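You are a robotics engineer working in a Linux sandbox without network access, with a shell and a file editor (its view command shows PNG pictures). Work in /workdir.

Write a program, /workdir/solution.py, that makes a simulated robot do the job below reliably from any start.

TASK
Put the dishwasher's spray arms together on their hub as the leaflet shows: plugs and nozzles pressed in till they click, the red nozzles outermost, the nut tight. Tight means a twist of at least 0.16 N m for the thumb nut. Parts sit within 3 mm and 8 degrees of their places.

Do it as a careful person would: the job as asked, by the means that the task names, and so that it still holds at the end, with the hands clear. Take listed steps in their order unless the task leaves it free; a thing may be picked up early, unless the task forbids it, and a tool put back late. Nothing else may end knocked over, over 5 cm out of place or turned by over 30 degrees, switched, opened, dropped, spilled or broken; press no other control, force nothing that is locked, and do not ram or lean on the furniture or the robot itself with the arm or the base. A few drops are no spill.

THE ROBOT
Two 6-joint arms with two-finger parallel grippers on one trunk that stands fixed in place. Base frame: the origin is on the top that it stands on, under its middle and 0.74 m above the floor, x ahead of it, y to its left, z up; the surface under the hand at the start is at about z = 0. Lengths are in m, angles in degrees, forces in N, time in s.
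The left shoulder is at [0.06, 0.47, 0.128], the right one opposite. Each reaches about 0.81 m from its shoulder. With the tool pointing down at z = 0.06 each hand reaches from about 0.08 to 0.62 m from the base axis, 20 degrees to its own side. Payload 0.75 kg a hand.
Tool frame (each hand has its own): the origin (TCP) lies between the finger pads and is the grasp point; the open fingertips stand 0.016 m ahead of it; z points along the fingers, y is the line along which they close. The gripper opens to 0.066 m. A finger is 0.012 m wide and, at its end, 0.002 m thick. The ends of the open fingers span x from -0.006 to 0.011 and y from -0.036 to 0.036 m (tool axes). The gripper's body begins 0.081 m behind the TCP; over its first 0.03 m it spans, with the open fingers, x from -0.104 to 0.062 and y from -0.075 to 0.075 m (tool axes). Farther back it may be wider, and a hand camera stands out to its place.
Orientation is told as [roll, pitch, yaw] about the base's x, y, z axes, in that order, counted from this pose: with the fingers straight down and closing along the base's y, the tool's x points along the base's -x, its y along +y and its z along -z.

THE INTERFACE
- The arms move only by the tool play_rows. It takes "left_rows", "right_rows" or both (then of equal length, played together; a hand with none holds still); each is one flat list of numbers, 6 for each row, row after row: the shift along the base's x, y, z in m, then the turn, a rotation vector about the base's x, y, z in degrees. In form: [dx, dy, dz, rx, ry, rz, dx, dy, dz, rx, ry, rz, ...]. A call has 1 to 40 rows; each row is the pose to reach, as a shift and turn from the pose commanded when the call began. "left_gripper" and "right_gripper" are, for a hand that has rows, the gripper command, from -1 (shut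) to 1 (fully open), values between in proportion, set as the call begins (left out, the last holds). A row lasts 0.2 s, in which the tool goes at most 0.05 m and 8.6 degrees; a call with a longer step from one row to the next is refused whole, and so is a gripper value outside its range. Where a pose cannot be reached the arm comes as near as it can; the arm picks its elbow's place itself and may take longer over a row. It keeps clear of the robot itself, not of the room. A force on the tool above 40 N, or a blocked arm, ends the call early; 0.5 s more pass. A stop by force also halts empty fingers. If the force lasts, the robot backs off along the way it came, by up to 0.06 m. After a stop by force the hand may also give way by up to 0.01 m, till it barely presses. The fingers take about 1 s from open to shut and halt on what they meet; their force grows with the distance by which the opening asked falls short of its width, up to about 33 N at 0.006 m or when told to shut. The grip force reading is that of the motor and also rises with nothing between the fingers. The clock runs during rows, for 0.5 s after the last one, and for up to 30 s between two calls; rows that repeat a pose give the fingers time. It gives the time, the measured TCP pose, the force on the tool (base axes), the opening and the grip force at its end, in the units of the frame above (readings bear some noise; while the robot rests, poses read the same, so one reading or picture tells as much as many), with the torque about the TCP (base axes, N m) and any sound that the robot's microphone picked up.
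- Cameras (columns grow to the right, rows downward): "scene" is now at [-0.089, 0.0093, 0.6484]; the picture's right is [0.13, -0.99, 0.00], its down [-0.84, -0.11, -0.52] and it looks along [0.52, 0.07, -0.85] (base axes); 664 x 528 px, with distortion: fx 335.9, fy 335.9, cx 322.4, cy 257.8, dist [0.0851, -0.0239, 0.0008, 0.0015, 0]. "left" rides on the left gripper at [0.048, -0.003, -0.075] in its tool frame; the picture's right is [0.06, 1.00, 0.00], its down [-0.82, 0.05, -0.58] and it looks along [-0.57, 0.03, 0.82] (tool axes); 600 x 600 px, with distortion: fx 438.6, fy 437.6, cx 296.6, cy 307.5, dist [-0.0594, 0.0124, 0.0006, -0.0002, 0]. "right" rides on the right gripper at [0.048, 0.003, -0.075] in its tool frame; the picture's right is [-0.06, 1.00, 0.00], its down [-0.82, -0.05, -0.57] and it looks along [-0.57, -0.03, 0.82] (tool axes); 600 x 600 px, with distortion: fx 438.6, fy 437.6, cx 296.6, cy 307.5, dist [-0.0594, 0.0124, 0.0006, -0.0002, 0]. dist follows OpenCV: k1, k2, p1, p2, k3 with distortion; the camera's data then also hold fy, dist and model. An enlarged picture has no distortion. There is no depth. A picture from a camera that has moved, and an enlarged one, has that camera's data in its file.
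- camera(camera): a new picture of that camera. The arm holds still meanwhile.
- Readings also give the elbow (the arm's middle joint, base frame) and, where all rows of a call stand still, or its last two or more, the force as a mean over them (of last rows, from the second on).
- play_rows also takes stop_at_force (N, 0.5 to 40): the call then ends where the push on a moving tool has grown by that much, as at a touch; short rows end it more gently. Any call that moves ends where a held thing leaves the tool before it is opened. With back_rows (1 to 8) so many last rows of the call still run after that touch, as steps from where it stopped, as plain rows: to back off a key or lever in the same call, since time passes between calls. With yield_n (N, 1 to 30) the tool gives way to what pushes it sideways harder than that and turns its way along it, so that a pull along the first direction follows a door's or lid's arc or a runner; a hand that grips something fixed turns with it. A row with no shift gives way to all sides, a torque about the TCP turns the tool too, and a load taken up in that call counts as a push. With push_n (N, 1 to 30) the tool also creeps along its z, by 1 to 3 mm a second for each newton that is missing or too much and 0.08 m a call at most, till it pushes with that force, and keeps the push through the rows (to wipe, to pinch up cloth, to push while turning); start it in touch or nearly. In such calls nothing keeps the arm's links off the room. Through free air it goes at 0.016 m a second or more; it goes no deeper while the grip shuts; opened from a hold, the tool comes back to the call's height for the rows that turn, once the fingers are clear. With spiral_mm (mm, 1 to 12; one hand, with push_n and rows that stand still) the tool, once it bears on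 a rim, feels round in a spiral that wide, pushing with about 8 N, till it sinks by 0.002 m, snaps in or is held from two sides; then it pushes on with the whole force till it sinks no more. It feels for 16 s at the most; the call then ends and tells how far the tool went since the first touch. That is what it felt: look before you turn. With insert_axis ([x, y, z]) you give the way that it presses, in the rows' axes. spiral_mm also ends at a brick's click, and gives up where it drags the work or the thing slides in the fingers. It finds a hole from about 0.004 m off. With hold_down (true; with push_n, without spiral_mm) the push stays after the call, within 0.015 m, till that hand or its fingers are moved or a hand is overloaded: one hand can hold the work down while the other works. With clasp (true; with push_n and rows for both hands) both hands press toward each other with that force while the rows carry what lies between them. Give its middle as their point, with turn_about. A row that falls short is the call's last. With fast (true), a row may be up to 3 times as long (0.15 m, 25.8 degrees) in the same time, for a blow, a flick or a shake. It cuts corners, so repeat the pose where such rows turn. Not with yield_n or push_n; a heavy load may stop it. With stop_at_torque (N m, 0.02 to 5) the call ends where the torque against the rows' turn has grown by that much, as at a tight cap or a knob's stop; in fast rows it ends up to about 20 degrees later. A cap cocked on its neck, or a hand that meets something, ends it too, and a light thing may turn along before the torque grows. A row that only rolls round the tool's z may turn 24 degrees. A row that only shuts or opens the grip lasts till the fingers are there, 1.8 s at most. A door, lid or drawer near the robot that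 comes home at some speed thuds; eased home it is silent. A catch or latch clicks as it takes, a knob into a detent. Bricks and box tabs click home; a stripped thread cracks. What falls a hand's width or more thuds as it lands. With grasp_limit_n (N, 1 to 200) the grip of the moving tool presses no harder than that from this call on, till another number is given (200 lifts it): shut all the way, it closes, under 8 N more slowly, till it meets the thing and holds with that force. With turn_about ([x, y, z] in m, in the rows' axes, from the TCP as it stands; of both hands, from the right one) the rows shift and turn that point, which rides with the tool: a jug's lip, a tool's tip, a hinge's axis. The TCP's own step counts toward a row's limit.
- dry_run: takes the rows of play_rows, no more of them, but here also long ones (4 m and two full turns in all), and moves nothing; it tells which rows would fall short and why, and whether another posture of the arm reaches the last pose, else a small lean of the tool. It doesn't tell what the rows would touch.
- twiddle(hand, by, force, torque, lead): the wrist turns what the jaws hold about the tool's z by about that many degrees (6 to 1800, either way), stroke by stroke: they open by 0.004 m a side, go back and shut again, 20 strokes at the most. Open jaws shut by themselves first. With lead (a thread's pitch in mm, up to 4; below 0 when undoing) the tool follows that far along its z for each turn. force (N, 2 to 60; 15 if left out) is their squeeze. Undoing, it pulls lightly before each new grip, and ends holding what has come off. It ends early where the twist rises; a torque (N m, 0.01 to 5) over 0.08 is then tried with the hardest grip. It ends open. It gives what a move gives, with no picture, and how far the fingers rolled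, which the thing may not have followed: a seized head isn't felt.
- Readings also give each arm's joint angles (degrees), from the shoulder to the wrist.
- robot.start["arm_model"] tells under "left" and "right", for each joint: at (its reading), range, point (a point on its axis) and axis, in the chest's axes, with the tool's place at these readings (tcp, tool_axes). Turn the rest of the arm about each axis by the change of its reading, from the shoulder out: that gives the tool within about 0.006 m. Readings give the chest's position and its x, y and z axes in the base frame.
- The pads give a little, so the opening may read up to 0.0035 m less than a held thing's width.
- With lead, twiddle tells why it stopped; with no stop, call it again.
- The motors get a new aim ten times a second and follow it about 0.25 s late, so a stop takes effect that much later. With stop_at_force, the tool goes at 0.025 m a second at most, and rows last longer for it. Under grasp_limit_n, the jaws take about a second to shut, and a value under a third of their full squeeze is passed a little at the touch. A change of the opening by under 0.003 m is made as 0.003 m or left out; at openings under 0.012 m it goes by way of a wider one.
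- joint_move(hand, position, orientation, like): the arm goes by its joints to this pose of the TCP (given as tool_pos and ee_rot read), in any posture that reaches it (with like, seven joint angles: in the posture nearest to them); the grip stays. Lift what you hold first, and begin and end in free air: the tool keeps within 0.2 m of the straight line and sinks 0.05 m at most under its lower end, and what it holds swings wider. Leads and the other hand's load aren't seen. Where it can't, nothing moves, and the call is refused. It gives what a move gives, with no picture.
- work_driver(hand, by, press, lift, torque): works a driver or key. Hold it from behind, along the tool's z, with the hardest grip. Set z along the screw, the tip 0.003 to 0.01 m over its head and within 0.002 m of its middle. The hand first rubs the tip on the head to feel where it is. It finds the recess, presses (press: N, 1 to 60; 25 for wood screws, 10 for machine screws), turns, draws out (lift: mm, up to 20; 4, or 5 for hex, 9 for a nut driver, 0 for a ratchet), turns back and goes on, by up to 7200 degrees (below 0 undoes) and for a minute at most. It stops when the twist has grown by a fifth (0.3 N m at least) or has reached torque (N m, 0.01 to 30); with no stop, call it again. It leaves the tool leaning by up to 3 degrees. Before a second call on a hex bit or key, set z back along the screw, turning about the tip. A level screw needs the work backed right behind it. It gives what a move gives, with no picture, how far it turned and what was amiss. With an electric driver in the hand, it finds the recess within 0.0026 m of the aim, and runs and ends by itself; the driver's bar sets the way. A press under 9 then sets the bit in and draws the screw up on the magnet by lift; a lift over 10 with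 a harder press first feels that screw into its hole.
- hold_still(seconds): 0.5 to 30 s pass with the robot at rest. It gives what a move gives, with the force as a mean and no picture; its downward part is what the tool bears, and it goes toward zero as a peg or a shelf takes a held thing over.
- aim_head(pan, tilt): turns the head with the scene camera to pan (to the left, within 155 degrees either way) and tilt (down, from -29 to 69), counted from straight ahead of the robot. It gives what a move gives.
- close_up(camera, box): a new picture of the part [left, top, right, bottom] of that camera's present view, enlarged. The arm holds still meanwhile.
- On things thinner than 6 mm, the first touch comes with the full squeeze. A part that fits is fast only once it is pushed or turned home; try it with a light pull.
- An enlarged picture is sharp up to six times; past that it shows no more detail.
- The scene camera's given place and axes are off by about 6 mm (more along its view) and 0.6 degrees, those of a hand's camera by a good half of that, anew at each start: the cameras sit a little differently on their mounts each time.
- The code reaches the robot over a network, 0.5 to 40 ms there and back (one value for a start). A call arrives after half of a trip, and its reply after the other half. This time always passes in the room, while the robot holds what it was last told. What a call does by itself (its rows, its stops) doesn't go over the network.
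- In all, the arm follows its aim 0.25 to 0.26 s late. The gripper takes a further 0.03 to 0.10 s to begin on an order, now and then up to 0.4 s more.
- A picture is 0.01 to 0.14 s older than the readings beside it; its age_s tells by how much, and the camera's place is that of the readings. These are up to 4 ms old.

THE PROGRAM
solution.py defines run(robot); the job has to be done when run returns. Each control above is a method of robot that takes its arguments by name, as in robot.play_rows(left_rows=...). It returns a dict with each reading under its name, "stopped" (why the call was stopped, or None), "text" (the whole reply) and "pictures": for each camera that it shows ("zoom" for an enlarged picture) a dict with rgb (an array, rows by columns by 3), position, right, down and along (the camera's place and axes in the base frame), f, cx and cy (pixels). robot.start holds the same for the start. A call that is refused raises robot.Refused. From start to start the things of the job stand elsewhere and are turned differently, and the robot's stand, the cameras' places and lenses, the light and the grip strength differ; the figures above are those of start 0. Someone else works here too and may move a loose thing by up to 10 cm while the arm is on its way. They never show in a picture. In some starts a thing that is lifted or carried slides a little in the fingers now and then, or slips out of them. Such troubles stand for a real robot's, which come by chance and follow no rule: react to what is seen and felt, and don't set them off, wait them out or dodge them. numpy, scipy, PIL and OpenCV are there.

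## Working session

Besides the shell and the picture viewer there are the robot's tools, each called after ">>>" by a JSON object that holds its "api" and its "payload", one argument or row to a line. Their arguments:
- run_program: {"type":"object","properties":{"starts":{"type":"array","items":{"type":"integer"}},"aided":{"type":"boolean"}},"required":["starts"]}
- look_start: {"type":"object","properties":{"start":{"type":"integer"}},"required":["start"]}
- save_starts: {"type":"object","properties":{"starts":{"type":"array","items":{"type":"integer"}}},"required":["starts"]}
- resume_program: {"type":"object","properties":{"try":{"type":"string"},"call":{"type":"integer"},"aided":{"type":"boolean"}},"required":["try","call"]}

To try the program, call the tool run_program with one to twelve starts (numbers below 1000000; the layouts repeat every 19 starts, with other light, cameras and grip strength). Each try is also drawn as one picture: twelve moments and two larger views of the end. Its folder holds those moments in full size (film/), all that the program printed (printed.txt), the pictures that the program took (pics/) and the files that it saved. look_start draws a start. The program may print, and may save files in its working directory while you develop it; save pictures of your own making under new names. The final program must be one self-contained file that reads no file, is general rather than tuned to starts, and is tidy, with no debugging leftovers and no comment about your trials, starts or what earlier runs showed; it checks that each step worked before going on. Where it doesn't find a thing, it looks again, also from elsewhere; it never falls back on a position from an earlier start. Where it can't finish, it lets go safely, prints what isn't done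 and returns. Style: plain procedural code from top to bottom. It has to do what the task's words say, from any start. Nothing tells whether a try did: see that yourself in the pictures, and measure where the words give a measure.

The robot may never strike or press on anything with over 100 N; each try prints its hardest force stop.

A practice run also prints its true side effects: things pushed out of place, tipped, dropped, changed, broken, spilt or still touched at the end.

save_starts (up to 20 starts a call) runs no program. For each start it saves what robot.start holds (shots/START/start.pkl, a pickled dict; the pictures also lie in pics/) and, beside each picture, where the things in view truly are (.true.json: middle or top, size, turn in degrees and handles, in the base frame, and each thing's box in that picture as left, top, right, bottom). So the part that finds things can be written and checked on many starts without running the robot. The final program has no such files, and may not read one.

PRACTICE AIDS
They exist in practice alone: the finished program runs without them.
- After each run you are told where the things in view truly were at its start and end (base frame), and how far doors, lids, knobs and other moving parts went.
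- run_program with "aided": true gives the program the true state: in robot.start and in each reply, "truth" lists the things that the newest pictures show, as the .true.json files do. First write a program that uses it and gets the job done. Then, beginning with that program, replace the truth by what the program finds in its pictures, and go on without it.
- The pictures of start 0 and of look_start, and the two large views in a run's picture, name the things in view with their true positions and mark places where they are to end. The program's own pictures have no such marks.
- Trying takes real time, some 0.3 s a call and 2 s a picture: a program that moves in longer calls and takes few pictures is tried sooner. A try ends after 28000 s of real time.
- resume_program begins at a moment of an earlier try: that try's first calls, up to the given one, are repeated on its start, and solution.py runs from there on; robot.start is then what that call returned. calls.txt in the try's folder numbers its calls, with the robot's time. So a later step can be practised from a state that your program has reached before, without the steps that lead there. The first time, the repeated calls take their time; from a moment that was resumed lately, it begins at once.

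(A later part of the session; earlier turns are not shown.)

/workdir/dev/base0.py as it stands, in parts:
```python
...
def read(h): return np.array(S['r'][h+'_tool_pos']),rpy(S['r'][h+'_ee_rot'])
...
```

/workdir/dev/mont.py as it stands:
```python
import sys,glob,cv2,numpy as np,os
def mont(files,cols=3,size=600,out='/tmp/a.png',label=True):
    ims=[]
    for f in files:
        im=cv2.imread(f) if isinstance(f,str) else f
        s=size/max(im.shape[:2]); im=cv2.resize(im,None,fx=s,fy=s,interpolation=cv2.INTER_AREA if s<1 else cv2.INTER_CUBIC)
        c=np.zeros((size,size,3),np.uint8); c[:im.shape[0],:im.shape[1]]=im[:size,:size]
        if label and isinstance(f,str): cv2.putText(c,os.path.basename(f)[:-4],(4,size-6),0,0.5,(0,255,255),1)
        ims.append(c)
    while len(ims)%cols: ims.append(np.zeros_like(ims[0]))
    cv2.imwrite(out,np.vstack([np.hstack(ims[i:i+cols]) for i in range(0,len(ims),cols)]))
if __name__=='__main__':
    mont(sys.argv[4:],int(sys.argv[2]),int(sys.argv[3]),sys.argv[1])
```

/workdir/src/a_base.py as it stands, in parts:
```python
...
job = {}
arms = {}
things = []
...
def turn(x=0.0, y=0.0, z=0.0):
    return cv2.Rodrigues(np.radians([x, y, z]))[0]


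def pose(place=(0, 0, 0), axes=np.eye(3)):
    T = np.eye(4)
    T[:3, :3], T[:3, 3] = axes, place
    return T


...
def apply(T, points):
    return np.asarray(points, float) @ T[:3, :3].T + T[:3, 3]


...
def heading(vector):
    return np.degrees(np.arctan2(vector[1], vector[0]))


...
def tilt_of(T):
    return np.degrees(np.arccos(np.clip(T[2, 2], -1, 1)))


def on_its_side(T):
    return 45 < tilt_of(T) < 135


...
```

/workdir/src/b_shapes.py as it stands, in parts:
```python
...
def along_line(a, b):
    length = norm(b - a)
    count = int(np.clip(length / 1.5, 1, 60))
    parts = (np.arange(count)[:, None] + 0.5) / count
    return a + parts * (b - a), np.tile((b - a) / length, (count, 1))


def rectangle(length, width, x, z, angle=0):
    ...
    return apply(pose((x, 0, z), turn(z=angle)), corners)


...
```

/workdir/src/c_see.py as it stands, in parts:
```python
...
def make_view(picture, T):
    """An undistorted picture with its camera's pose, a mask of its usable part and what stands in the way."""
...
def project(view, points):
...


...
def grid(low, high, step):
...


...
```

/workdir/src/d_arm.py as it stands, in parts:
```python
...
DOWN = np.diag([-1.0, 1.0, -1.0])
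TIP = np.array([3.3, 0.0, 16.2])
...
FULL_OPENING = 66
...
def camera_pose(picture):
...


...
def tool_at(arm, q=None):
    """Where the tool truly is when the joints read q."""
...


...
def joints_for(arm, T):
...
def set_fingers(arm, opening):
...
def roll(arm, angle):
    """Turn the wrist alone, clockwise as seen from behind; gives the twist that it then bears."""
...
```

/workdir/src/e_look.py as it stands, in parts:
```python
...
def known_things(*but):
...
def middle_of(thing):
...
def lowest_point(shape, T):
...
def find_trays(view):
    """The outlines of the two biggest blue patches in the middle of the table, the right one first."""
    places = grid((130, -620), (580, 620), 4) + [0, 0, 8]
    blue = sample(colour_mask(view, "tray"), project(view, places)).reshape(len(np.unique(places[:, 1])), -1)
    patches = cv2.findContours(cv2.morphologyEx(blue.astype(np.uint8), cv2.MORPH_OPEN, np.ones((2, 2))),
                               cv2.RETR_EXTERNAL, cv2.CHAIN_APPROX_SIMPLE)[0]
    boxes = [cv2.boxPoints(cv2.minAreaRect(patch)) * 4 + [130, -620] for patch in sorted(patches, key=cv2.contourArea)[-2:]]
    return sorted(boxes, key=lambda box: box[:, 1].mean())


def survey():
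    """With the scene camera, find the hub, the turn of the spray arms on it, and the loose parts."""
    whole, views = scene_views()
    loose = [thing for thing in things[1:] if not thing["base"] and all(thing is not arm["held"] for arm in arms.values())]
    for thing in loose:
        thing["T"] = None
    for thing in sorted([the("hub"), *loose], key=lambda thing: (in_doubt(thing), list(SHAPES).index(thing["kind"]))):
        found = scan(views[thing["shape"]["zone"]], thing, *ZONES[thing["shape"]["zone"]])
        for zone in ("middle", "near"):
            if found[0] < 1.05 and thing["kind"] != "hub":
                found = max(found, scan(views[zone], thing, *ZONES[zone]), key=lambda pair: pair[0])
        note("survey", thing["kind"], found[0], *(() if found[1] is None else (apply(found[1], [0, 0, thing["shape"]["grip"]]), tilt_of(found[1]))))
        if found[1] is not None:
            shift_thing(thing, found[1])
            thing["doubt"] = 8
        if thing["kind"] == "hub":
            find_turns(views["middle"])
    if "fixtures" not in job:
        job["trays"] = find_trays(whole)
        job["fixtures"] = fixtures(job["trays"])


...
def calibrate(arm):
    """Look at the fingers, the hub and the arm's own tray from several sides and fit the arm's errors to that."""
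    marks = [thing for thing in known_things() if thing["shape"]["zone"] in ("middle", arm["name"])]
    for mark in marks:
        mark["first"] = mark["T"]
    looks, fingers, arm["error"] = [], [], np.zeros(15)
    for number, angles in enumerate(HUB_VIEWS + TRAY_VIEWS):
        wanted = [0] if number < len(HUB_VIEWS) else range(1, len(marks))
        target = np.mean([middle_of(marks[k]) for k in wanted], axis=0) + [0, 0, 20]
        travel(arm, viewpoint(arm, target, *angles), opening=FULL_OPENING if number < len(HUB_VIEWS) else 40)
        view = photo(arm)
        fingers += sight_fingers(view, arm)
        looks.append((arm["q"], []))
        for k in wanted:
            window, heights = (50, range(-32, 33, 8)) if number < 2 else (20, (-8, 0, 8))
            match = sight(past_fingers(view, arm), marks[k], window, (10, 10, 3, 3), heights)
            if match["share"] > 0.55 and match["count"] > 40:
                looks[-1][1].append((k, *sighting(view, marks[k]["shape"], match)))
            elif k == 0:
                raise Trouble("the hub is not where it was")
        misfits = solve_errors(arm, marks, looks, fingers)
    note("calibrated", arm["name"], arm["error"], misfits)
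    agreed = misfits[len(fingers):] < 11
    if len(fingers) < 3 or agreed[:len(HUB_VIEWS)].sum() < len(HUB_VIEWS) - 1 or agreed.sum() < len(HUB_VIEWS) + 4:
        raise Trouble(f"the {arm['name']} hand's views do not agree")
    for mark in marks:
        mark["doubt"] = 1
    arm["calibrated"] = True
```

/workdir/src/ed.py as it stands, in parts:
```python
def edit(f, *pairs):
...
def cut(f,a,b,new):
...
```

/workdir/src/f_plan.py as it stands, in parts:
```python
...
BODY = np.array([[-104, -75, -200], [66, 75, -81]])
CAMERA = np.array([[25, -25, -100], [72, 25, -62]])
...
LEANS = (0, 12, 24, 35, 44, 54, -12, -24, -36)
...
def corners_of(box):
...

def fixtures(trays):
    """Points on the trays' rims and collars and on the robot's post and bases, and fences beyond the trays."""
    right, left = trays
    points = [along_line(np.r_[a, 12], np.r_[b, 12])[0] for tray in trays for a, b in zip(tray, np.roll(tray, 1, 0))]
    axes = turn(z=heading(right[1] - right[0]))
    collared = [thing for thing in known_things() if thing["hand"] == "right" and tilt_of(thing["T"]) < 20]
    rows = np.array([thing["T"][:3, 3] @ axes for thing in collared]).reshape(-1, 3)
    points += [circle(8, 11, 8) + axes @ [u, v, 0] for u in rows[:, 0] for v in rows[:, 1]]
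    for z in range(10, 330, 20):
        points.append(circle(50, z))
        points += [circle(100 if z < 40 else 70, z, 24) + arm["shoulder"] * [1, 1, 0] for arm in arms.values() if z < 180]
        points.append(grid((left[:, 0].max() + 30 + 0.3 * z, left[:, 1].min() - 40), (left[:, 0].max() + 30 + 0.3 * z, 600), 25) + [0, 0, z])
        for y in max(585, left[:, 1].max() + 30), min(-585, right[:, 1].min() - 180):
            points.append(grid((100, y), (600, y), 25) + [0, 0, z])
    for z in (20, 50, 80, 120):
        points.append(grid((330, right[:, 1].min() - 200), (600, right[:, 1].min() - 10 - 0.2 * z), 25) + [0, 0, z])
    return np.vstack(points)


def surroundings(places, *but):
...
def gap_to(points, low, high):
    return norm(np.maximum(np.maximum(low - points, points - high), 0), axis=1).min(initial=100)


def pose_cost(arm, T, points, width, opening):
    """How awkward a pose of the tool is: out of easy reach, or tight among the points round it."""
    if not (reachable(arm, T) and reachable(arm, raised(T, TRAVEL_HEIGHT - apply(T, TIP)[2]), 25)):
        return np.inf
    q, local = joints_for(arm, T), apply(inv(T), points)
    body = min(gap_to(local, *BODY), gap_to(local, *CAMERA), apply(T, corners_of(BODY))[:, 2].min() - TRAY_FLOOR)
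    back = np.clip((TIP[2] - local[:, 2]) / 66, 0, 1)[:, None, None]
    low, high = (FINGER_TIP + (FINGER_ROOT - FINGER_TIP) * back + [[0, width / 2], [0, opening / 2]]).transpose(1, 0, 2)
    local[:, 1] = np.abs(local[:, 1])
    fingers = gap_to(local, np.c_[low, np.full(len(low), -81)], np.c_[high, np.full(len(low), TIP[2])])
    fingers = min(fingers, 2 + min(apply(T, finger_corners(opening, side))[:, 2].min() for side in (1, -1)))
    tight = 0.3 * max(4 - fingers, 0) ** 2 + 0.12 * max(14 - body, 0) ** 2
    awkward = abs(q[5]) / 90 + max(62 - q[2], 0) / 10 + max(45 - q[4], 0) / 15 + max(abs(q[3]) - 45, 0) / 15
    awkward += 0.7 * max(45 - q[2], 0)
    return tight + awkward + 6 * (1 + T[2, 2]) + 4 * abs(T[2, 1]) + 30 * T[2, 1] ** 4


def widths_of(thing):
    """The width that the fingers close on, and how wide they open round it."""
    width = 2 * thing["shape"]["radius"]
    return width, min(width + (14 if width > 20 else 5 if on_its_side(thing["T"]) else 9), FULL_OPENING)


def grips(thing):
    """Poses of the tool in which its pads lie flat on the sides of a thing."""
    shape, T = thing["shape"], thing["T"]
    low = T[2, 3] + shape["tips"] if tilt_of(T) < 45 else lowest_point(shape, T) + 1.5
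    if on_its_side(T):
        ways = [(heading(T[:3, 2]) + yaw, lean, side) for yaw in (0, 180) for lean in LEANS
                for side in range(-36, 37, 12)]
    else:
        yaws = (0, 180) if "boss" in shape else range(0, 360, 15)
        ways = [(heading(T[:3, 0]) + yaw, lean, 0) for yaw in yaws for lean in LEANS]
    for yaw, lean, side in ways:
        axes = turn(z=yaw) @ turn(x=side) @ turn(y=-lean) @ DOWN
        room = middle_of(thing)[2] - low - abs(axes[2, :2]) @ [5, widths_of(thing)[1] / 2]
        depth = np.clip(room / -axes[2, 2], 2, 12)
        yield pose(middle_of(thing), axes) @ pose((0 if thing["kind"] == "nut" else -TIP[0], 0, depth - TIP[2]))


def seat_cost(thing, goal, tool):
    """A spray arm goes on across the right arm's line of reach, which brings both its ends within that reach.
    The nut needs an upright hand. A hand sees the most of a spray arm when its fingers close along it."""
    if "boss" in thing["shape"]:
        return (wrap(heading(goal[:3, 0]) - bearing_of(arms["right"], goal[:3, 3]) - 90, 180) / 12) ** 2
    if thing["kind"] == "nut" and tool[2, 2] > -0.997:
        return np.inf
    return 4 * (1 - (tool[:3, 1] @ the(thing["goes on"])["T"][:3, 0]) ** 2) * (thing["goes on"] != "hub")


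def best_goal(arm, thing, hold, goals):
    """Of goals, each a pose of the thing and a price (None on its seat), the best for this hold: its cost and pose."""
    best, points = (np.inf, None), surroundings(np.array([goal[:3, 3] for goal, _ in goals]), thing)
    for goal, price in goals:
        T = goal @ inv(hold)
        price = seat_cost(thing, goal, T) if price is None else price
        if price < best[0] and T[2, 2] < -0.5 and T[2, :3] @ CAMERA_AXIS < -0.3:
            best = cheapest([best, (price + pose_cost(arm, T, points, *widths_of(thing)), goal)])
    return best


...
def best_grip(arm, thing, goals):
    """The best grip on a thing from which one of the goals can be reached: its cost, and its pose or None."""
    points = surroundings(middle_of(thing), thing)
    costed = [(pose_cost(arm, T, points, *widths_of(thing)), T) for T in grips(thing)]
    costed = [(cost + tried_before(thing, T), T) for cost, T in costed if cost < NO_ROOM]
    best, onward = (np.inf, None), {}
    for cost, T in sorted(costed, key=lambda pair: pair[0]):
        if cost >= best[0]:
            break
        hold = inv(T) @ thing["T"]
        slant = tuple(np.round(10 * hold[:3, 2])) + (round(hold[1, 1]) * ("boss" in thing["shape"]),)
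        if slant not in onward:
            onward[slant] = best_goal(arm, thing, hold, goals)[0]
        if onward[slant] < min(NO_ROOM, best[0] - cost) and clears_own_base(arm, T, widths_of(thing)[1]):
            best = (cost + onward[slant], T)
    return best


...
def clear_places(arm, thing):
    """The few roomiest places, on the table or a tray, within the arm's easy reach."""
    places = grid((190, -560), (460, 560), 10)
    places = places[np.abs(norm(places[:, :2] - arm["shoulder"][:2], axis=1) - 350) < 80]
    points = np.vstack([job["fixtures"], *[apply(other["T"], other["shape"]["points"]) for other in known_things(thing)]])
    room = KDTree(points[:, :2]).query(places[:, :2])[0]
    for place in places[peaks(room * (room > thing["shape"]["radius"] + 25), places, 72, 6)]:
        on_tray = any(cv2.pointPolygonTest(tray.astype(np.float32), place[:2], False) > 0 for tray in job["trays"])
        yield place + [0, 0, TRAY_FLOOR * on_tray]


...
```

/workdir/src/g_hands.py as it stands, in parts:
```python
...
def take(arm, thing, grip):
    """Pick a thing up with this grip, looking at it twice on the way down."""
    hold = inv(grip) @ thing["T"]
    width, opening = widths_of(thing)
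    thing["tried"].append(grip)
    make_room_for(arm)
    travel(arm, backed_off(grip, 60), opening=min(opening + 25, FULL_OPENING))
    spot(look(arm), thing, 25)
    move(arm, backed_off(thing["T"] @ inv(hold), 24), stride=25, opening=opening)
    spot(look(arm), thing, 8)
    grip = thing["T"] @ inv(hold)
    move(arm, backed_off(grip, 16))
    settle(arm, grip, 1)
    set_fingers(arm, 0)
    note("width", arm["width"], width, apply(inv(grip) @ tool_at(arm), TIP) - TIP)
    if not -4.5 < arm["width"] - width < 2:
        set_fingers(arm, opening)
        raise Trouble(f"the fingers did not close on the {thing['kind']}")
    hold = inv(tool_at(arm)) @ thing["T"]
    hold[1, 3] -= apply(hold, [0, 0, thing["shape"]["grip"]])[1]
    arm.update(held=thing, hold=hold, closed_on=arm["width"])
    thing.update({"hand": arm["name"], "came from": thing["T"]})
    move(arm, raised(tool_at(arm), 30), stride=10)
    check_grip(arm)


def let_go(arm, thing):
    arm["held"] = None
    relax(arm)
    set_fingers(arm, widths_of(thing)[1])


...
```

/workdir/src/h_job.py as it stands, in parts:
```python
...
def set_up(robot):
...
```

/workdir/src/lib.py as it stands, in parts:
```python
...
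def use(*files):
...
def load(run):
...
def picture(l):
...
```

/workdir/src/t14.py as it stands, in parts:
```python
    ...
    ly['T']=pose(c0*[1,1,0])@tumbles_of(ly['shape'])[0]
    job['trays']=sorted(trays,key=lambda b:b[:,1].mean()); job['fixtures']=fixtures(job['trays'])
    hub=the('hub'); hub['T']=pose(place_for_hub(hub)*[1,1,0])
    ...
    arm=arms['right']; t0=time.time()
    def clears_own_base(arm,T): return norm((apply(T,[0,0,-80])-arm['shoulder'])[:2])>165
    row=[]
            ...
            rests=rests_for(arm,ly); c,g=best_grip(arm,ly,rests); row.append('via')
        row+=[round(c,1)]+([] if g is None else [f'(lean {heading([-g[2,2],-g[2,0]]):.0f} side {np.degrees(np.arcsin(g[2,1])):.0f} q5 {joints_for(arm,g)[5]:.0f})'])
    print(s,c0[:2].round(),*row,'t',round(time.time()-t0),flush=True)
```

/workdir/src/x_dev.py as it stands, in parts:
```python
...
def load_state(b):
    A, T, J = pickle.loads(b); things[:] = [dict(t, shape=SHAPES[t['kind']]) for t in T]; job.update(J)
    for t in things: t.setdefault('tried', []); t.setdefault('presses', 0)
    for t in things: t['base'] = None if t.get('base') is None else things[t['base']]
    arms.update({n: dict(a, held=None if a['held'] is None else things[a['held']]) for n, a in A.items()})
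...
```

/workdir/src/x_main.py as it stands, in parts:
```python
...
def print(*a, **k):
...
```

```bash
cd /workdir/src; cat > t37.py <<'E'
import sys,glob; sys.path.insert(0,'/workdir/src')
from lib import *
use('a_base.py','b_shapes.py','c_see.py','d_arm.py','e_look.py','f_plan.py','g_hands.py','h_job.py','x_dev.py')
for d in sorted(glob.glob('/workdir/runs/029*'))+sorted(glob.glob('/workdir/runs/026*')):
    st,L=load(d.split('/')[-1]); cps=sorted(glob.glob(d+'/cp_*')); 
    for c in cps:
        load_state(open(c,'rb').read())
        if all(a['calibrated'] for a in arms.values()): break
    t=[x for x in st['truth'] if x['name']=='nozzle tray'][0]; T=pose(1000*np.array(t['centre']),turn(z=t['yaw'])); s=500*np.array(t['size'][:2])
    M=[x for x in known_things() if x['hand']=='right' and 'first' in x and tilt_of(x['T'])<20]
    if not M: continue
    shift=np.median([(x['T']-x['first'])[:3,3] for x in M],axis=0)
    C=np.array([1000*np.array(x['centre']) for x in st['truth']]); off=np.median([(x['T'][:3,3]-C[norm((C-x['T'][:3,3])[:,:2],axis=1).argmin()]) for x in M],axis=0)
    b=apply(inv(T),np.c_[job['trays'][0],np.zeros(4)]+(shift-off)*[1,1,0])[:,:2]
    bk=[(x['centre'],x['size'],x['yaw']) for l in L if l['reply'].get('truth') for x in l['reply']['truth'] if 'basket' in x['name']][:1]
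    print(d[-8:],'edges err',(np.sort(b,axis=0)-np.array([-s,-s,s,s])).T.round(0).tolist(),bk,t['centre'])
E
python3 t37.py
```

```text
9_start1 edges err [[-8.0, -6.0, -2.0, 0.0], [-1.0, 1.0, 7.0, 9.0]] [([0.475, -0.554, 0.04], [0.19, 0.32, 0.08], -90.0)] [0.363, -0.288, 0.007]
_start11 edges err [[-5.0, -5.0, -7.0, -7.0], [6.0, 6.0, 4.0, 4.0]] [([0.475, -0.654, 0.04], [0.19, 0.32, 0.08], -90.0)] [0.36, -0.379, 0.007]
_start12 edges err [[-6.0, -4.0, -5.0, -3.0], [4.0, 6.0, 4.0, 5.0]] [([0.475, -0.554, 0.04], [0.19, 0.32, 0.08], -90.0)] [0.337, -0.284, 0.007]
_start13 edges err [[-5.0, -4.0, -2.0, -0.0], [3.0, 5.0, 10.0, 12.0]] [([0.475, -0.554, 0.04], [0.19, 0.32, 0.08], -90.0)] [0.363, -0.269, 0.007]
_start14 edges err [[-3.0, -3.0, -5.0, -5.0], [6.0, 6.0, 4.0, 4.0]] [([0.475, -0.654, 0.04], [0.19, 0.32, 0.08], -90.0)] [0.355, -0.391, 0.007]
_start15 edges err [[-5.0, -5.0, -5.0, -5.0], [5.0, 5.0, 4.0, 5.0]] [([0.475, -0.504, 0.04], [0.19, 0.32, 0.08], -90.0)] [0.364, -0.241, 0.007]
_start16 edges err [[-6.0, -2.0, -4.0, 0.0], [2.0, 6.0, 6.0, 9.0]] [([0.475, -0.554, 0.04], [0.19, 0.32, 0.08], -90.0)] [0.369, -0.291, 0.007]
_start17 edges err [[-7.0, -7.0, -1.0, -1.0], [3.0, 3.0, 5.0, 5.0]] [([0.475, -0.604, 0.04], [0.19, 0.32, 0.08], -90.0)] [0.359, -0.341, 0.007]
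_start18 edges err [[-7.0, -6.0, -1.0, 0.0], [2.0, 3.0, 11.0, 12.0]] [([0.475, -0.554, 0.04], [0.19, 0.32, 0.08], -90.0)] [0.373, -0.286, 0.007]
9_start5 edges err [[-11.0, -5.0, -1.0, 5.0], [-4.0, 1.0, -2.0, 3.0]] [([0.475, -0.604, 0.04], [0.19, 0.32, 0.08], -90.0)] [0.397, -0.327, 0.007]
9_start7 edges err [[-6.0, -6.0, -4.0, -4.0], [6.0, 6.0, 4.0, 4.0]] [([0.475, -0.554, 0.04], [0.19, 0.32, 0.08], -90.0)] [0.335, -0.282, 0.007]
9_start9 edges err [[-6.0, -3.0, -3.0, -0.0], [1.0, 4.0, 8.0, 10.0]] [([0.475, -0.554, 0.04], [0.19, 0.32, 0.08], -90.0)] [0.334, -0.271, 0.007]
6_start0 edges err [[-3.0, -0.0, -5.0, -2.0], [5.0, 7.0, 5.0, 7.0]] [([0.475, -0.504, 0.04], [0.19, 0.32, 0.08], -90.0)] [0.362, -0.231, 0.007]
6_start1 edges err [[-8.0, -5.0, -2.0, 1.0], [-2.0, 1.0, 6.0, 9.0]] [([0.475, -0.554, 0.04], [0.19, 0.32, 0.08], -90.0)] [0.363, -0.288, 0.007]
_start10 edges err [[-7.0, -4.0, -3.0, -0.0], [1.0, 4.0, 6.0, 9.0]] [([0.475, -0.654, 0.04], [0.19, 0.32, 0.08], -90.0)] [0.374, -0.384, 0.007]
_start11 edges err [[-5.0, -5.0, -7.0, -7.0], [6.0, 6.0, 8.0, 8.0]] [([0.475, -0.654, 0.04], [0.19, 0.32, 0.08], -90.0)] [0.36, -0.379, 0.007]
6_start2 edges err [[-3.0, -3.0, -9.0, -9.0], [7.0, 7.0, 1.0, 1.0]] [([0.475, -0.554, 0.04], [0.19, 0.32, 0.08], -90.0)] [0.354, -0.285, 0.007]
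6_start3 edges err [[-8.0, -8.0, -2.0, -2.0], [4.0, 4.0, 10.0, 10.0]] [([0.475, -0.554, 0.04], [0.19, 0.32, 0.08], -90.0)] [0.397, -0.283, 0.007]
6_start4 edges err [[-9.0, -8.0, 1.0, 2.0], [-0.0, 0.0, 12.0, 12.0]] [([0.475, -0.604, 0.04], [0.19, 0.32, 0.08], -90.0)] [0.379, -0.331, 0.007]
6_start5 edges err [[-11.0, -5.0, -1.0, 5.0], [-4.0, 1.0, -2.0, 3.0]] [] [0.397, -0.327, 0.007]
6_start6 edges err [[-10.0, -5.0, 0.0, 5.0], [-2.0, 3.0, 11.0, 16.0]] [([0.475, -0.654, 0.04], [0.19, 0.32, 0.08], -90.0)] [0.35, -0.372, 0.007]
6_start7 edges err [[-6.0, -6.0, -4.0, -4.0], [7.0, 7.0, 5.0, 5.0]] [([0.475, -0.554, 0.04], [0.19, 0.32, 0.08], -90.0)] [0.335, -0.282, 0.007]
6_start8 edges err [[-7.0, -6.0, -2.0, -0.0], [-0.0, 1.0, 8.0, 9.0]] [] [0.343, -0.384, 0.007]
6_start9 edges err [[-7.0, -2.0, -5.0, -1.0], [2.0, 6.0, 8.0, 12.0]] [([0.475, -0.554, 0.04], [0.19, 0.32, 0.08], -90.0)] [0.334, -0.271, 0.007]
```

```bash
cd /workdir/src; python3 - <<'E'
from ed import *
edit('e_look.py',
('''    places = grid((130, -620), (580, 620), 4) + [0, 0, 8]
''','''    places = grid((130, -620), (580, 620), 2) + [0, 0, 8]
'''),
('np.ones((2, 2))','np.ones((5, 5))'),
('cv2.minAreaRect(patch)) * 4 +','cv2.minAreaRect(patch)) * 2 +'),
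('''    for mark in marks:
        mark["doubt"] = 1
''','''    for mark in marks:
        mark["doubt"] = 1
    job["trays"][arm["name"]] += np.median([(mark["T"] - mark["first"])[:2, 3] for mark in marks[1:]], axis=0)
    job["fixtures"] = fixtures()
'''),
('''"""The outlines of the two biggest blue patches in the middle of the table, the right one first."""''','''"""The outlines of the two biggest blue patches in the middle of the table."""'''),
('''    return sorted(boxes, key=lambda box: box[:, 1].mean())
''','''    return dict(zip(("right", "left"), sorted(boxes, key=lambda box: box[:, 1].mean())))
'''),
('''fixtures(job["trays"])''','fixtures()'))
edit('f_plan.py',
('def fixtures(trays):','def fixtures():'),
('''    right, left = trays
    points = [along_line(np.r_[a, 12], np.r_[b, 12])[0] for tray in trays for a, b in zip(tray, np.roll(tray, 1, 0))]
''','''    right, left = job["trays"]["right"], job["trays"]["left"]
    rims = [tray + inset * (tray.mean(0) - tray) for tray in (right, left) for inset in (0, 0.03)]
    points = [np.linspace([*a, 12], [*b, 12], 100) for rim in rims for a, b in zip(rim, np.roll(rim, 1, 0))]
'''),
('''for tray in job["trays"])''','''for tray in job["trays"].values())'''),
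('''    return norm(np.maximum(np.maximum(low - points, points - high), 0), axis=1).min(initial=100)
''','''    """How far the nearest point lies outside a box, or below zero how far inside."""
    beyond = np.maximum(low - points, points - high)
    return (norm(np.maximum(beyond, 0), axis=1) + np.minimum(beyond.max(1), 0)).min(initial=100)
'''),
('''def widths_of(thing):
    """The width that the fingers close on, and how wide they open round it."""
    width = 2 * thing["shape"]["radius"]
    return width, min(width + (14 if width > 20 else 5 if on_its_side(thing["T"]) else 9), FULL_OPENING)
''','''def widths_of(thing, hold=np.eye(4)):
    """The width that the fingers close on, across a thing or end to end, and how wide they open round it."""
    width = thing["shape"]["height"] if abs(hold[1, 2]) > 0.7 else 2 * thing["shape"]["radius"]
    return width, min(width + (14 if thing["shape"]["radius"] > 10 else 5 if on_its_side(thing["T"]) else 9), FULL_OPENING)
'''))
cut('f_plan.py','def grips(thing):','def seat_cost','''def grips(thing):
    """Poses of the tool in which its pads lie flat on the sides of a thing, or on the ends of one that lies."""
    shape, T = thing["shape"], thing["T"]
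    low = T[2, 3] + shape["tips"] if tilt_of(T) < 45 else lowest_point(shape, T) + 1.5
    if on_its_side(T):
        ways = [(heading(T[:3, 2]) + yaw, side, shape["grip"], 12) for yaw in (0, 180) for side in (0, 12, -12, 24, -24)]
        ways += [(heading(T[:3, 2]) + yaw, 0, shape["height"] / 2, 3) for yaw in (90, -90)]
    else:
        ways = [(heading(T[:3, 0]) + yaw, 0, shape["grip"], 12) for yaw in range(0, 360, 180 if "boss" in shape else 15)]
    for (yaw, side, along, deepest), lean in product(ways, LEANS):
        middle = pose(apply(T, [0, 0, along]), turn(z=yaw) @ turn(x=side) @ turn(y=-lean) @ DOWN)
        room = middle[2, 3] - low - abs(middle[2, :2]) @ [5, widths_of(thing)[1] / 2]
        depth = np.clip(room / -middle[2, 2], 2, deepest)
        yield middle @ pose((0 if thing["kind"] == "nut" else -TIP[0], 0, depth - TIP[2]))


''')
edit('f_plan.py',
('''price + pose_cost(arm, T, points, *widths_of(thing)), goal)])''','''price + pose_cost(arm, T, points, *widths_of(thing, hold)), goal)])'''),
('''    costed = [(pose_cost(arm, T, points, *widths_of(thing)), T) for T in grips(thing)]
''','''    costed = [(pose_cost(arm, T, points, *widths_of(thing, inv(T) @ thing["T"])), T) for T in grips(thing)]
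'''),
('clears_own_base(arm, T, widths_of(thing)[1]):','clears_own_base(arm, T, widths_of(thing, hold)[1]):'),
(' + 4 * abs(T[2, 1]) + 30 * T[2, 1] ** 4',' + 4 * abs(T[2, 1])'))
edit('g_hands.py',
('    width, opening = widths_of(thing)\n','    width, opening = widths_of(thing, hold)\n'),
('''apply(hold, [0, 0, thing["shape"]["grip"]])[1]''','''apply(hold, [0, 0, thing["shape"]["height"] / 2])[1]'''),
('''    set_fingers(arm, widths_of(thing)[1])
''','''    set_fingers(arm, widths_of(thing, inv(tool_at(arm)) @ thing["T"])[1])
'''))
edit('x_dev.py',("job.update(J)\n","job.update(J)\n    if isinstance(job.get('trays'), list): job['trays'] = dict(zip(('right', 'left'), job['trays']))\n"))
edit('t14.py',("job['trays']=sorted(trays,key=lambda b:b[:,1].mean()); job['fixtures']=fixtures(job['trays'])","job['trays']=dict(zip(('right','left'),sorted(trays,key=lambda b:b[:,1].mean()))); job['fixtures']=fixtures()"),
("def clears_own_base(arm,T):","def clears_own_base(arm,T,o):"),
("q5 {joints_for(arm,g)[5]:.0f})'","q5 {joints_for(arm,g)[5]:.0f}{\" END\"*int(abs(g[:3,1]@ly[\"T\"][:3,2])>.7)})'"))
E
cat > t38.py <<'E'
import sys,glob; sys.path.insert(0,'/workdir/src')
from lib import *
use('a_base.py','b_shapes.py','c_see.py','d_arm.py','e_look.py','f_plan.py','g_hands.py','h_job.py','x_dev.py')
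E=[]
for d in sorted(glob.glob('/workdir/runs/029*'))+sorted(glob.glob('/workdir/runs/026*')):
    st,L=load(d.split('/')[-1]); cps=sorted(glob.glob(d+'/cp_*')); 
    for c in cps:
        load_state(open(c,'rb').read())
        if all(a['calibrated'] for a in arms.values()): break
    p=picture([l for l in L if l['kw'].get('camera')=='scene'][0]); tr=find_trays(make_view(p,camera_pose(p)))['right']
    t=[x for x in st['truth'] if x['name']=='nozzle tray'][0]; T=pose(1000*np.array(t['centre']),turn(z=t['yaw'])); s=500*np.array(t['size'][:2])
    M=[x for x in known_things() if x['hand']=='right' and 'first' in x]
    if not M: continue
    shift=np.median([(x['T']-x['first'])[:3,3] for x in M],axis=0)
    C=np.array([1000*np.array(x['centre']) for x in st['truth']]); off=np.median([(x['T'][:3,3]-C[norm((C-x['T'][:3,3])[:,:2],axis=1).argmin()]) for x in M],axis=0)
    b=apply(inv(T),np.c_[tr,np.zeros(4)]+(shift-off)*[1,1,0])[:,:2]
    E.append((np.sort(b,axis=0)-np.array([-s,-s,s,s])).T.ravel())
print(np.mean(E,0),np.std(E,0),np.abs(E).max(0))
E
python3 t38.py; (python3 t14.py 0 1 2 3 4 5 6 7 8 > /tmp/o1 2>&1 & python3 t14.py 9 10 11 12 13 14 15 16 17 18 > /tmp/o2 2>&1; wait); cat /tmp/o1 /tmp/o2 | sed 's/lean /L/g; s/side /S/g'
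```

```text
[-2.66 -0.82  0.81  2.65 -2.63 -1.02  3.03  4.64] [2.53 1.76 1.88 3.22 2.87 1.86 3.02 3.22] [ 8.7   3.99  3.98  9.66  9.74  4.51  8.05 12.24]
0 [ 261. -369.] via 3.5 (L-24 S0 q5 30 END) 28.5 (L35 S24 q5 144) 25.3 (L35 S24 q5 147) t 8
1 [ 272. -410.] 9.6 (L44 S0 q5 -163) 8.9 (L44 S0 q5 -160) 8.8 (L44 S0 q5 -158) t 0
2 [ 249. -408.] 8.9 (L44 S0 q5 -163) 8.9 (L44 S0 q5 -160) 8.8 (L44 S0 q5 -158) t 0
3 [ 272. -380.] 11.1 (L35 S-12 q5 -129) 11.1 (L35 S-12 q5 -126) 18.8 (L35 S-24 q5 -113) t 0
4 [ 173. -379.] 11.6 (L35 S-12 q5 -159) 11.6 (L35 S-12 q5 -157) 21.6 (L35 S-24 q5 -141) t 0
5 [ 274. -430.] via 2.6 (L-12 S0 q5 29 END) via 3.0 (L-24 S0 q5 26 END) via 3.1 (L-24 S0 q5 31 END) t 24
6 [ 248. -508.] via 3.5 (L-12 S0 q5 85 END) via 3.8 (L-24 S0 q5 66 END) 12.4 (L44 S0 q5 -167) t 16
7 [ 244. -406.] via 3.1 (L-24 S0 q5 24 END) via 3.5 (L12 S0 q5 78 END) via 3.4 (L-12 S0 q5 -91 END) t 20
8 [ 256. -485.] 12.7 (L44 S0 q5 -164) 11.6 (L44 S0 q5 -162) 11.0 (L44 S0 q5 -159) t 0
9 [ 214. -349.] 10.7 (L44 S-12 q5 -143) 14.3 (L44 S-12 q5 -141) 18.6 (L35 S-24 q5 -122) t 0
10 [ 239. -503.] 9.7 (L44 S-12 q5 -138) 11.1 (L35 S-12 q5 -127) 18.5 (L35 S-24 q5 -115) t 0
11 [ 265. -498.] 11.0 (L44 S0 q5 146) 11.7 (L44 S0 q5 147) 9.9 (L44 S-12 q5 165) t 0
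12 [ 191. -337.] 13.8 (L44 S-12 q5 -157) 14.4 (L44 S-12 q5 -154) 14.8 (L44 S-12 q5 -152) t 0
13 [ 235. -383.] 15.3 (L44 S12 q5 132) 24.6 (L44 S0 q5 147) 23.8 (L44 S0 q5 148) t 0
14 [ 229. -577.] via 5.8 (L-0 S0 q5 164 END) via 5.3 (L-12 S-12 q5 43) 21.9 (L44 S12 q5 -169) t 16
15 [ 224. -303.] 13.1 (L35 S-12 q5 -160) 11.5 (L44 S-12 q5 -158) 10.1 (L44 S0 q5 -166) t 0
16 [ 246. -334.] 9.3 (L44 S-12 q5 -142) 11.5 (L44 S-12 q5 -140) 11.1 (L35 S-12 q5 -131) t 0
17 [ 180. -423.] via inf via inf via inf t 25
18 [ 167. -400.] 16.0 (L44 S-12 q5 -160) 21.6 (L35 S-24 q5 -142) 21.6 (L35 S-24 q5 -140) t 0
```

```bash
cd /workdir/src; cat > t36.py <<'E'
import sys,glob; sys.path.insert(0,'/workdir/src')
from lib import *
use('a_base.py','b_shapes.py','c_see.py','d_arm.py','e_look.py','f_plan.py','g_hands.py','h_job.py','x_dev.py')
load_state(open('/workdir/runs/029_start17/cp_0532.pkl','rb').read())
arm=arms['right']; thing=things[-1]
job['trays']['right']=apply(pose((359+4,-341+1,0),turn(z=-89.5)),rectangle(290,330,0,0))[:,:2]; job['fixtures']=fixtures()
points=surroundings(middle_of(thing),thing); print(middle_of(thing),heading(thing['T'][:3,2]))
LEANS=(0,12,24,35,44,54,-12,-24,-30,-36,-44)
for T in grips(thing):
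    hold=inv(T)@thing['T']; w=widths_of(thing,hold); c=pose_cost(arm,T,points,*w); d=norm((apply(T,[0,0,-80])-arm['shoulder'])[:2])
    if c<70 and d>150:
        local=apply(inv(T),points); b=np.maximum(BODY[0]-local,local-BODY[1]); k=(norm(np.maximum(b,0),axis=1)+np.minimum(b.max(1),0)).argmin()
        print('END' if w[0]>20 else '   ','lean %.0f side %.0f'%(heading([-T[2,2],-T[2,0]]),np.degrees(np.arcsin(T[2,1]))),round(c,1),joints_for(arm,T).round(),d.round(),'body',round(gap_to(local,*BODY)),points[k].round(),local[k].round(),'cam',round(gap_to(local,*CAMERA)),'nofix',round(pose_cost(arm,T,points[points[:,2]>14],*w),1))
E
python3 t36.py
```

```text
[ 185.25 -418.23    8.47] 74.97673689883582
    lean -0 side 12 60.4 [-12. -18. 154. -10.  56.  61.] 153.0 body -4 [ 127. -452.  130.] [ 51.  71. -98.] cam 31 nofix 39.1
    lean -0 side 24 21.5 [ -7.  -8. 148. -13.  65.  69.] 169.0 body 11 [ 130. -470.  130.] [ 68.  86. -81.] cam 48 nofix 4.1
    lean 12 side 24 35.8 [  5. -10. 150. -22.  64.  83.] 160.0 body 3 [ 127. -488.  110.] [ 68.  76. -79.] cam 40 nofix 17.9
    lean 24 side 24 45.3 [ 18.  -9. 153. -30.  64.  99.] 151.0 body 1 [ 127. -488.  110.] [ 47.  76. -90.] cam 28 nofix 26.0
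    lean -12 side 24 24.0 [-17.  -4. 144.  -6.  68.  56.] 179.0 body 23 [ 127. -452.  130.] [ 69.  92. -66.] cam 56 nofix 3.1
    lean -24 side 24 28.9 [-26.   2. 141.   0.  72.  46.] 189.0 body 39 [ 127. -452.  150.] [ 91. 101. -67.] cam 66 nofix 4.1
    lean -30 side 24 54.1 [-29.   5. 139.   3.  75.  42.] 193.0 body 33 [ 202. -280.   12.] [-118.   19.  -51.] cam 68 nofix 29.7
    lean 44 side -12 33.1 [ -42.    8.  139.   11.   78. -157.] 190.0 body 24 [ 203. -309.   12.] [ 82. -12. -63.] cam 6 nofix 4.9
    lean -0 side -24 24.1 [  -5.   -8.  148.  -13.   65. -110.] 166.0 body 9 [ 127. -488.  130.] [-79. -84. -82.] cam 67 nofix 6.8
    lean 12 side -24 21.3 [ -15.   -5.  145.   -5.   68. -123.] 176.0 body 17 [ 127. -488.  150.] [-101.  -92.  -80.] cam 58 nofix 4.1
    lean 24 side -24 26.5 [ -24.    1.  141.    1.   73. -133.] 186.0 body 26 [ 130. -470.  150.] [-101.  -94.  -63.] cam 41 nofix 5.4
    lean 35 side -24 31.0 [ -31.    7.  138.    5.   77. -140.] 194.0 body 38 [ 127. -452.  170.] [-109. -109.  -64.] cam 23 nofix 7.5
    lean 44 side -24 69.8 [ -36.   13.  135.    8.   82. -145.] 199.0 body 26 [ 203. -312.   12.] [ 81. -11. -60.] cam 8 nofix 47.1
    lean -12 side -24 39.9 [  7. -10. 151. -21.  64. -95.] 157.0 body 2 [ 127. -488.  110.] [-61. -76. -79.] cam 68 nofix 19.5
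END lean 35 side 0 18.6 [ -2.   0. 143. -14.  72. 164.] 177.0 body 6 [ 127. -488.  150.] [-109.   78.  -81.] cam 21 nofix 10.8
END lean -12 side 0 21.9 [ -9. -18. 154. -10.  57. -26.] 152.0 body 2 [ 130. -470.  130.] [ 68. -60. -97.] cam 10 nofix 18.2
END lean -24 side 0 42.1 [ -4.  -8. 148. -13.  64. -20.] 168.0 body -3 [ 330. -511.  120.] [-101.  -48. -155.] cam 24 nofix 34.9
```

```bash
cd /workdir/runs/032_start17; python3 -c "
import sys; sys.path.append('/workdir/dev')
from mont import mont
import cv2,glob
F=sorted(glob.glob('film/*')); print(cv2.imread(F[3]).shape)
mont([cv2.imread(F[k]) for k in (4,7)],2,800)"
```

```text
(400, 640, 3)
```

View /tmp/a.png

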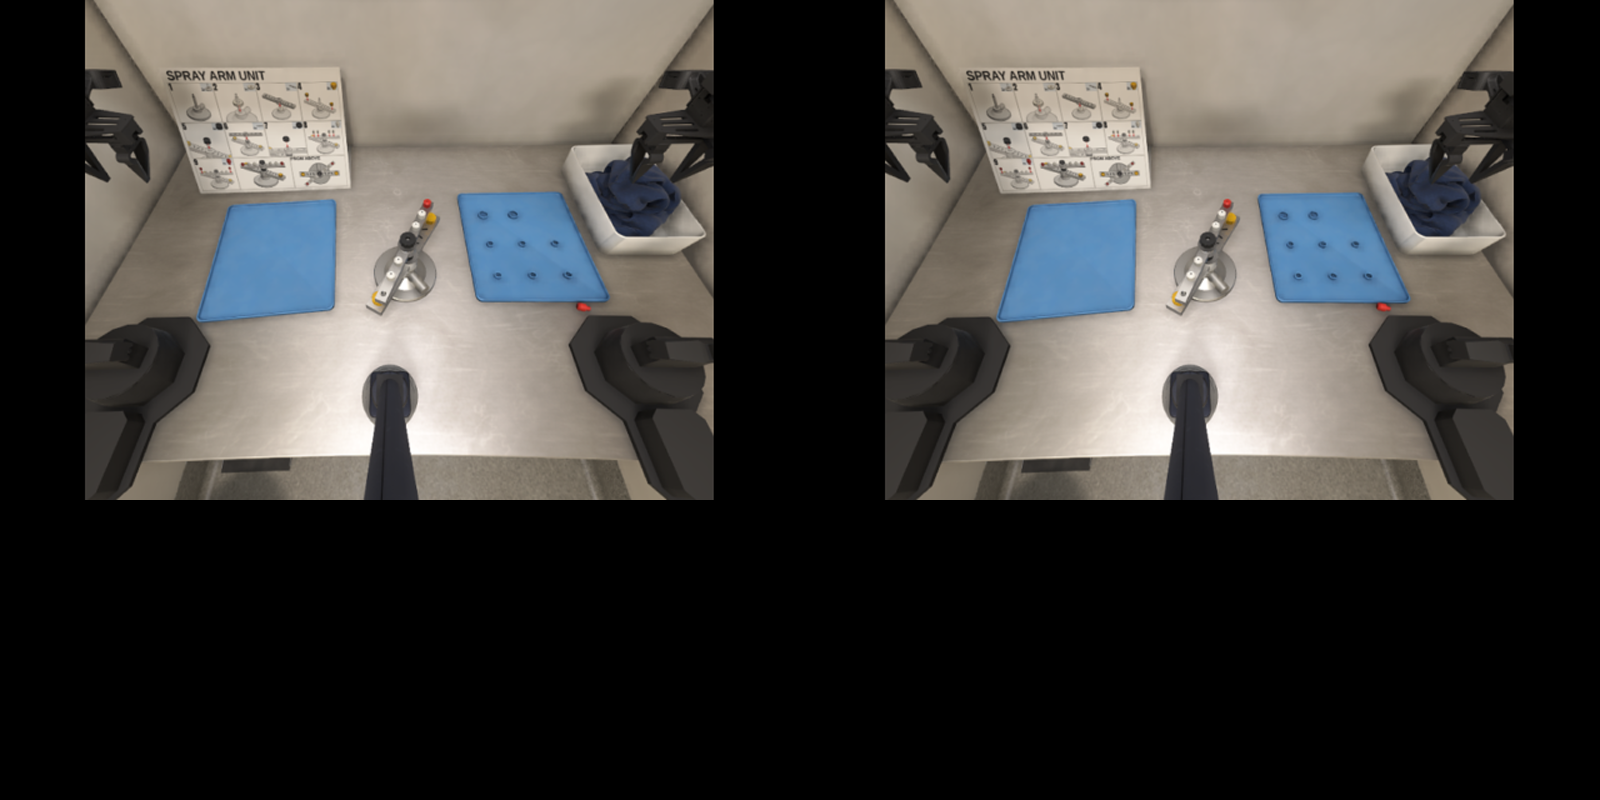

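```bash
cd /workdir/src; cat > t39.py <<'E'
import sys,glob; sys.path.insert(0,'/workdir/src')
from lib import *
use('a_base.py','b_shapes.py','c_see.py','d_arm.py','e_look.py','f_plan.py','g_hands.py','h_job.py','x_dev.py')
class R: 
    def aim_head(s,**k): pass
ims=[]
for s in (0,):
    r=R(); r.start=pickle.load(open(f'/workdir/shots/{s}/start.pkl','rb')); set_up(r)
    p=r.start['pictures']['scene']; v=make_view(p,camera_pose(p)); im=cv2.resize(v['rgb'][:,:,::-1],None,fx=3,fy=3,interpolation=cv2.INTER_CUBIC); im=(255*(im/255.)**.6).astype(np.uint8)
    for arm in arms.values():
        T=tool_at(arm)
        for box,col in ((np.array([[-104,-75,-111],[62,75,-81]]),(0,255,0)),(CAMERA,(0,0,255)),(np.array([[-40,-40,-200],[40,40,-111]]),(255,0,255))):
            C=corners_of(box); U=project(v,apply(T,C))*3+1
            for i in range(8):
                for j in range(i):
                    if (C[i]!=C[j]).sum()==1: cv2.line(im,tuple(U[i].astype(int)),tuple(U[j].astype(int)),col,1)
    print(arm['links']); cv2.imwrite('/tmp/a.png',im[:900])
E
python3 t39.py
```

```text
(np.float64(305.90526311261794), np.float64(300.03191496905794), np.float64(199.72345881242893))
```

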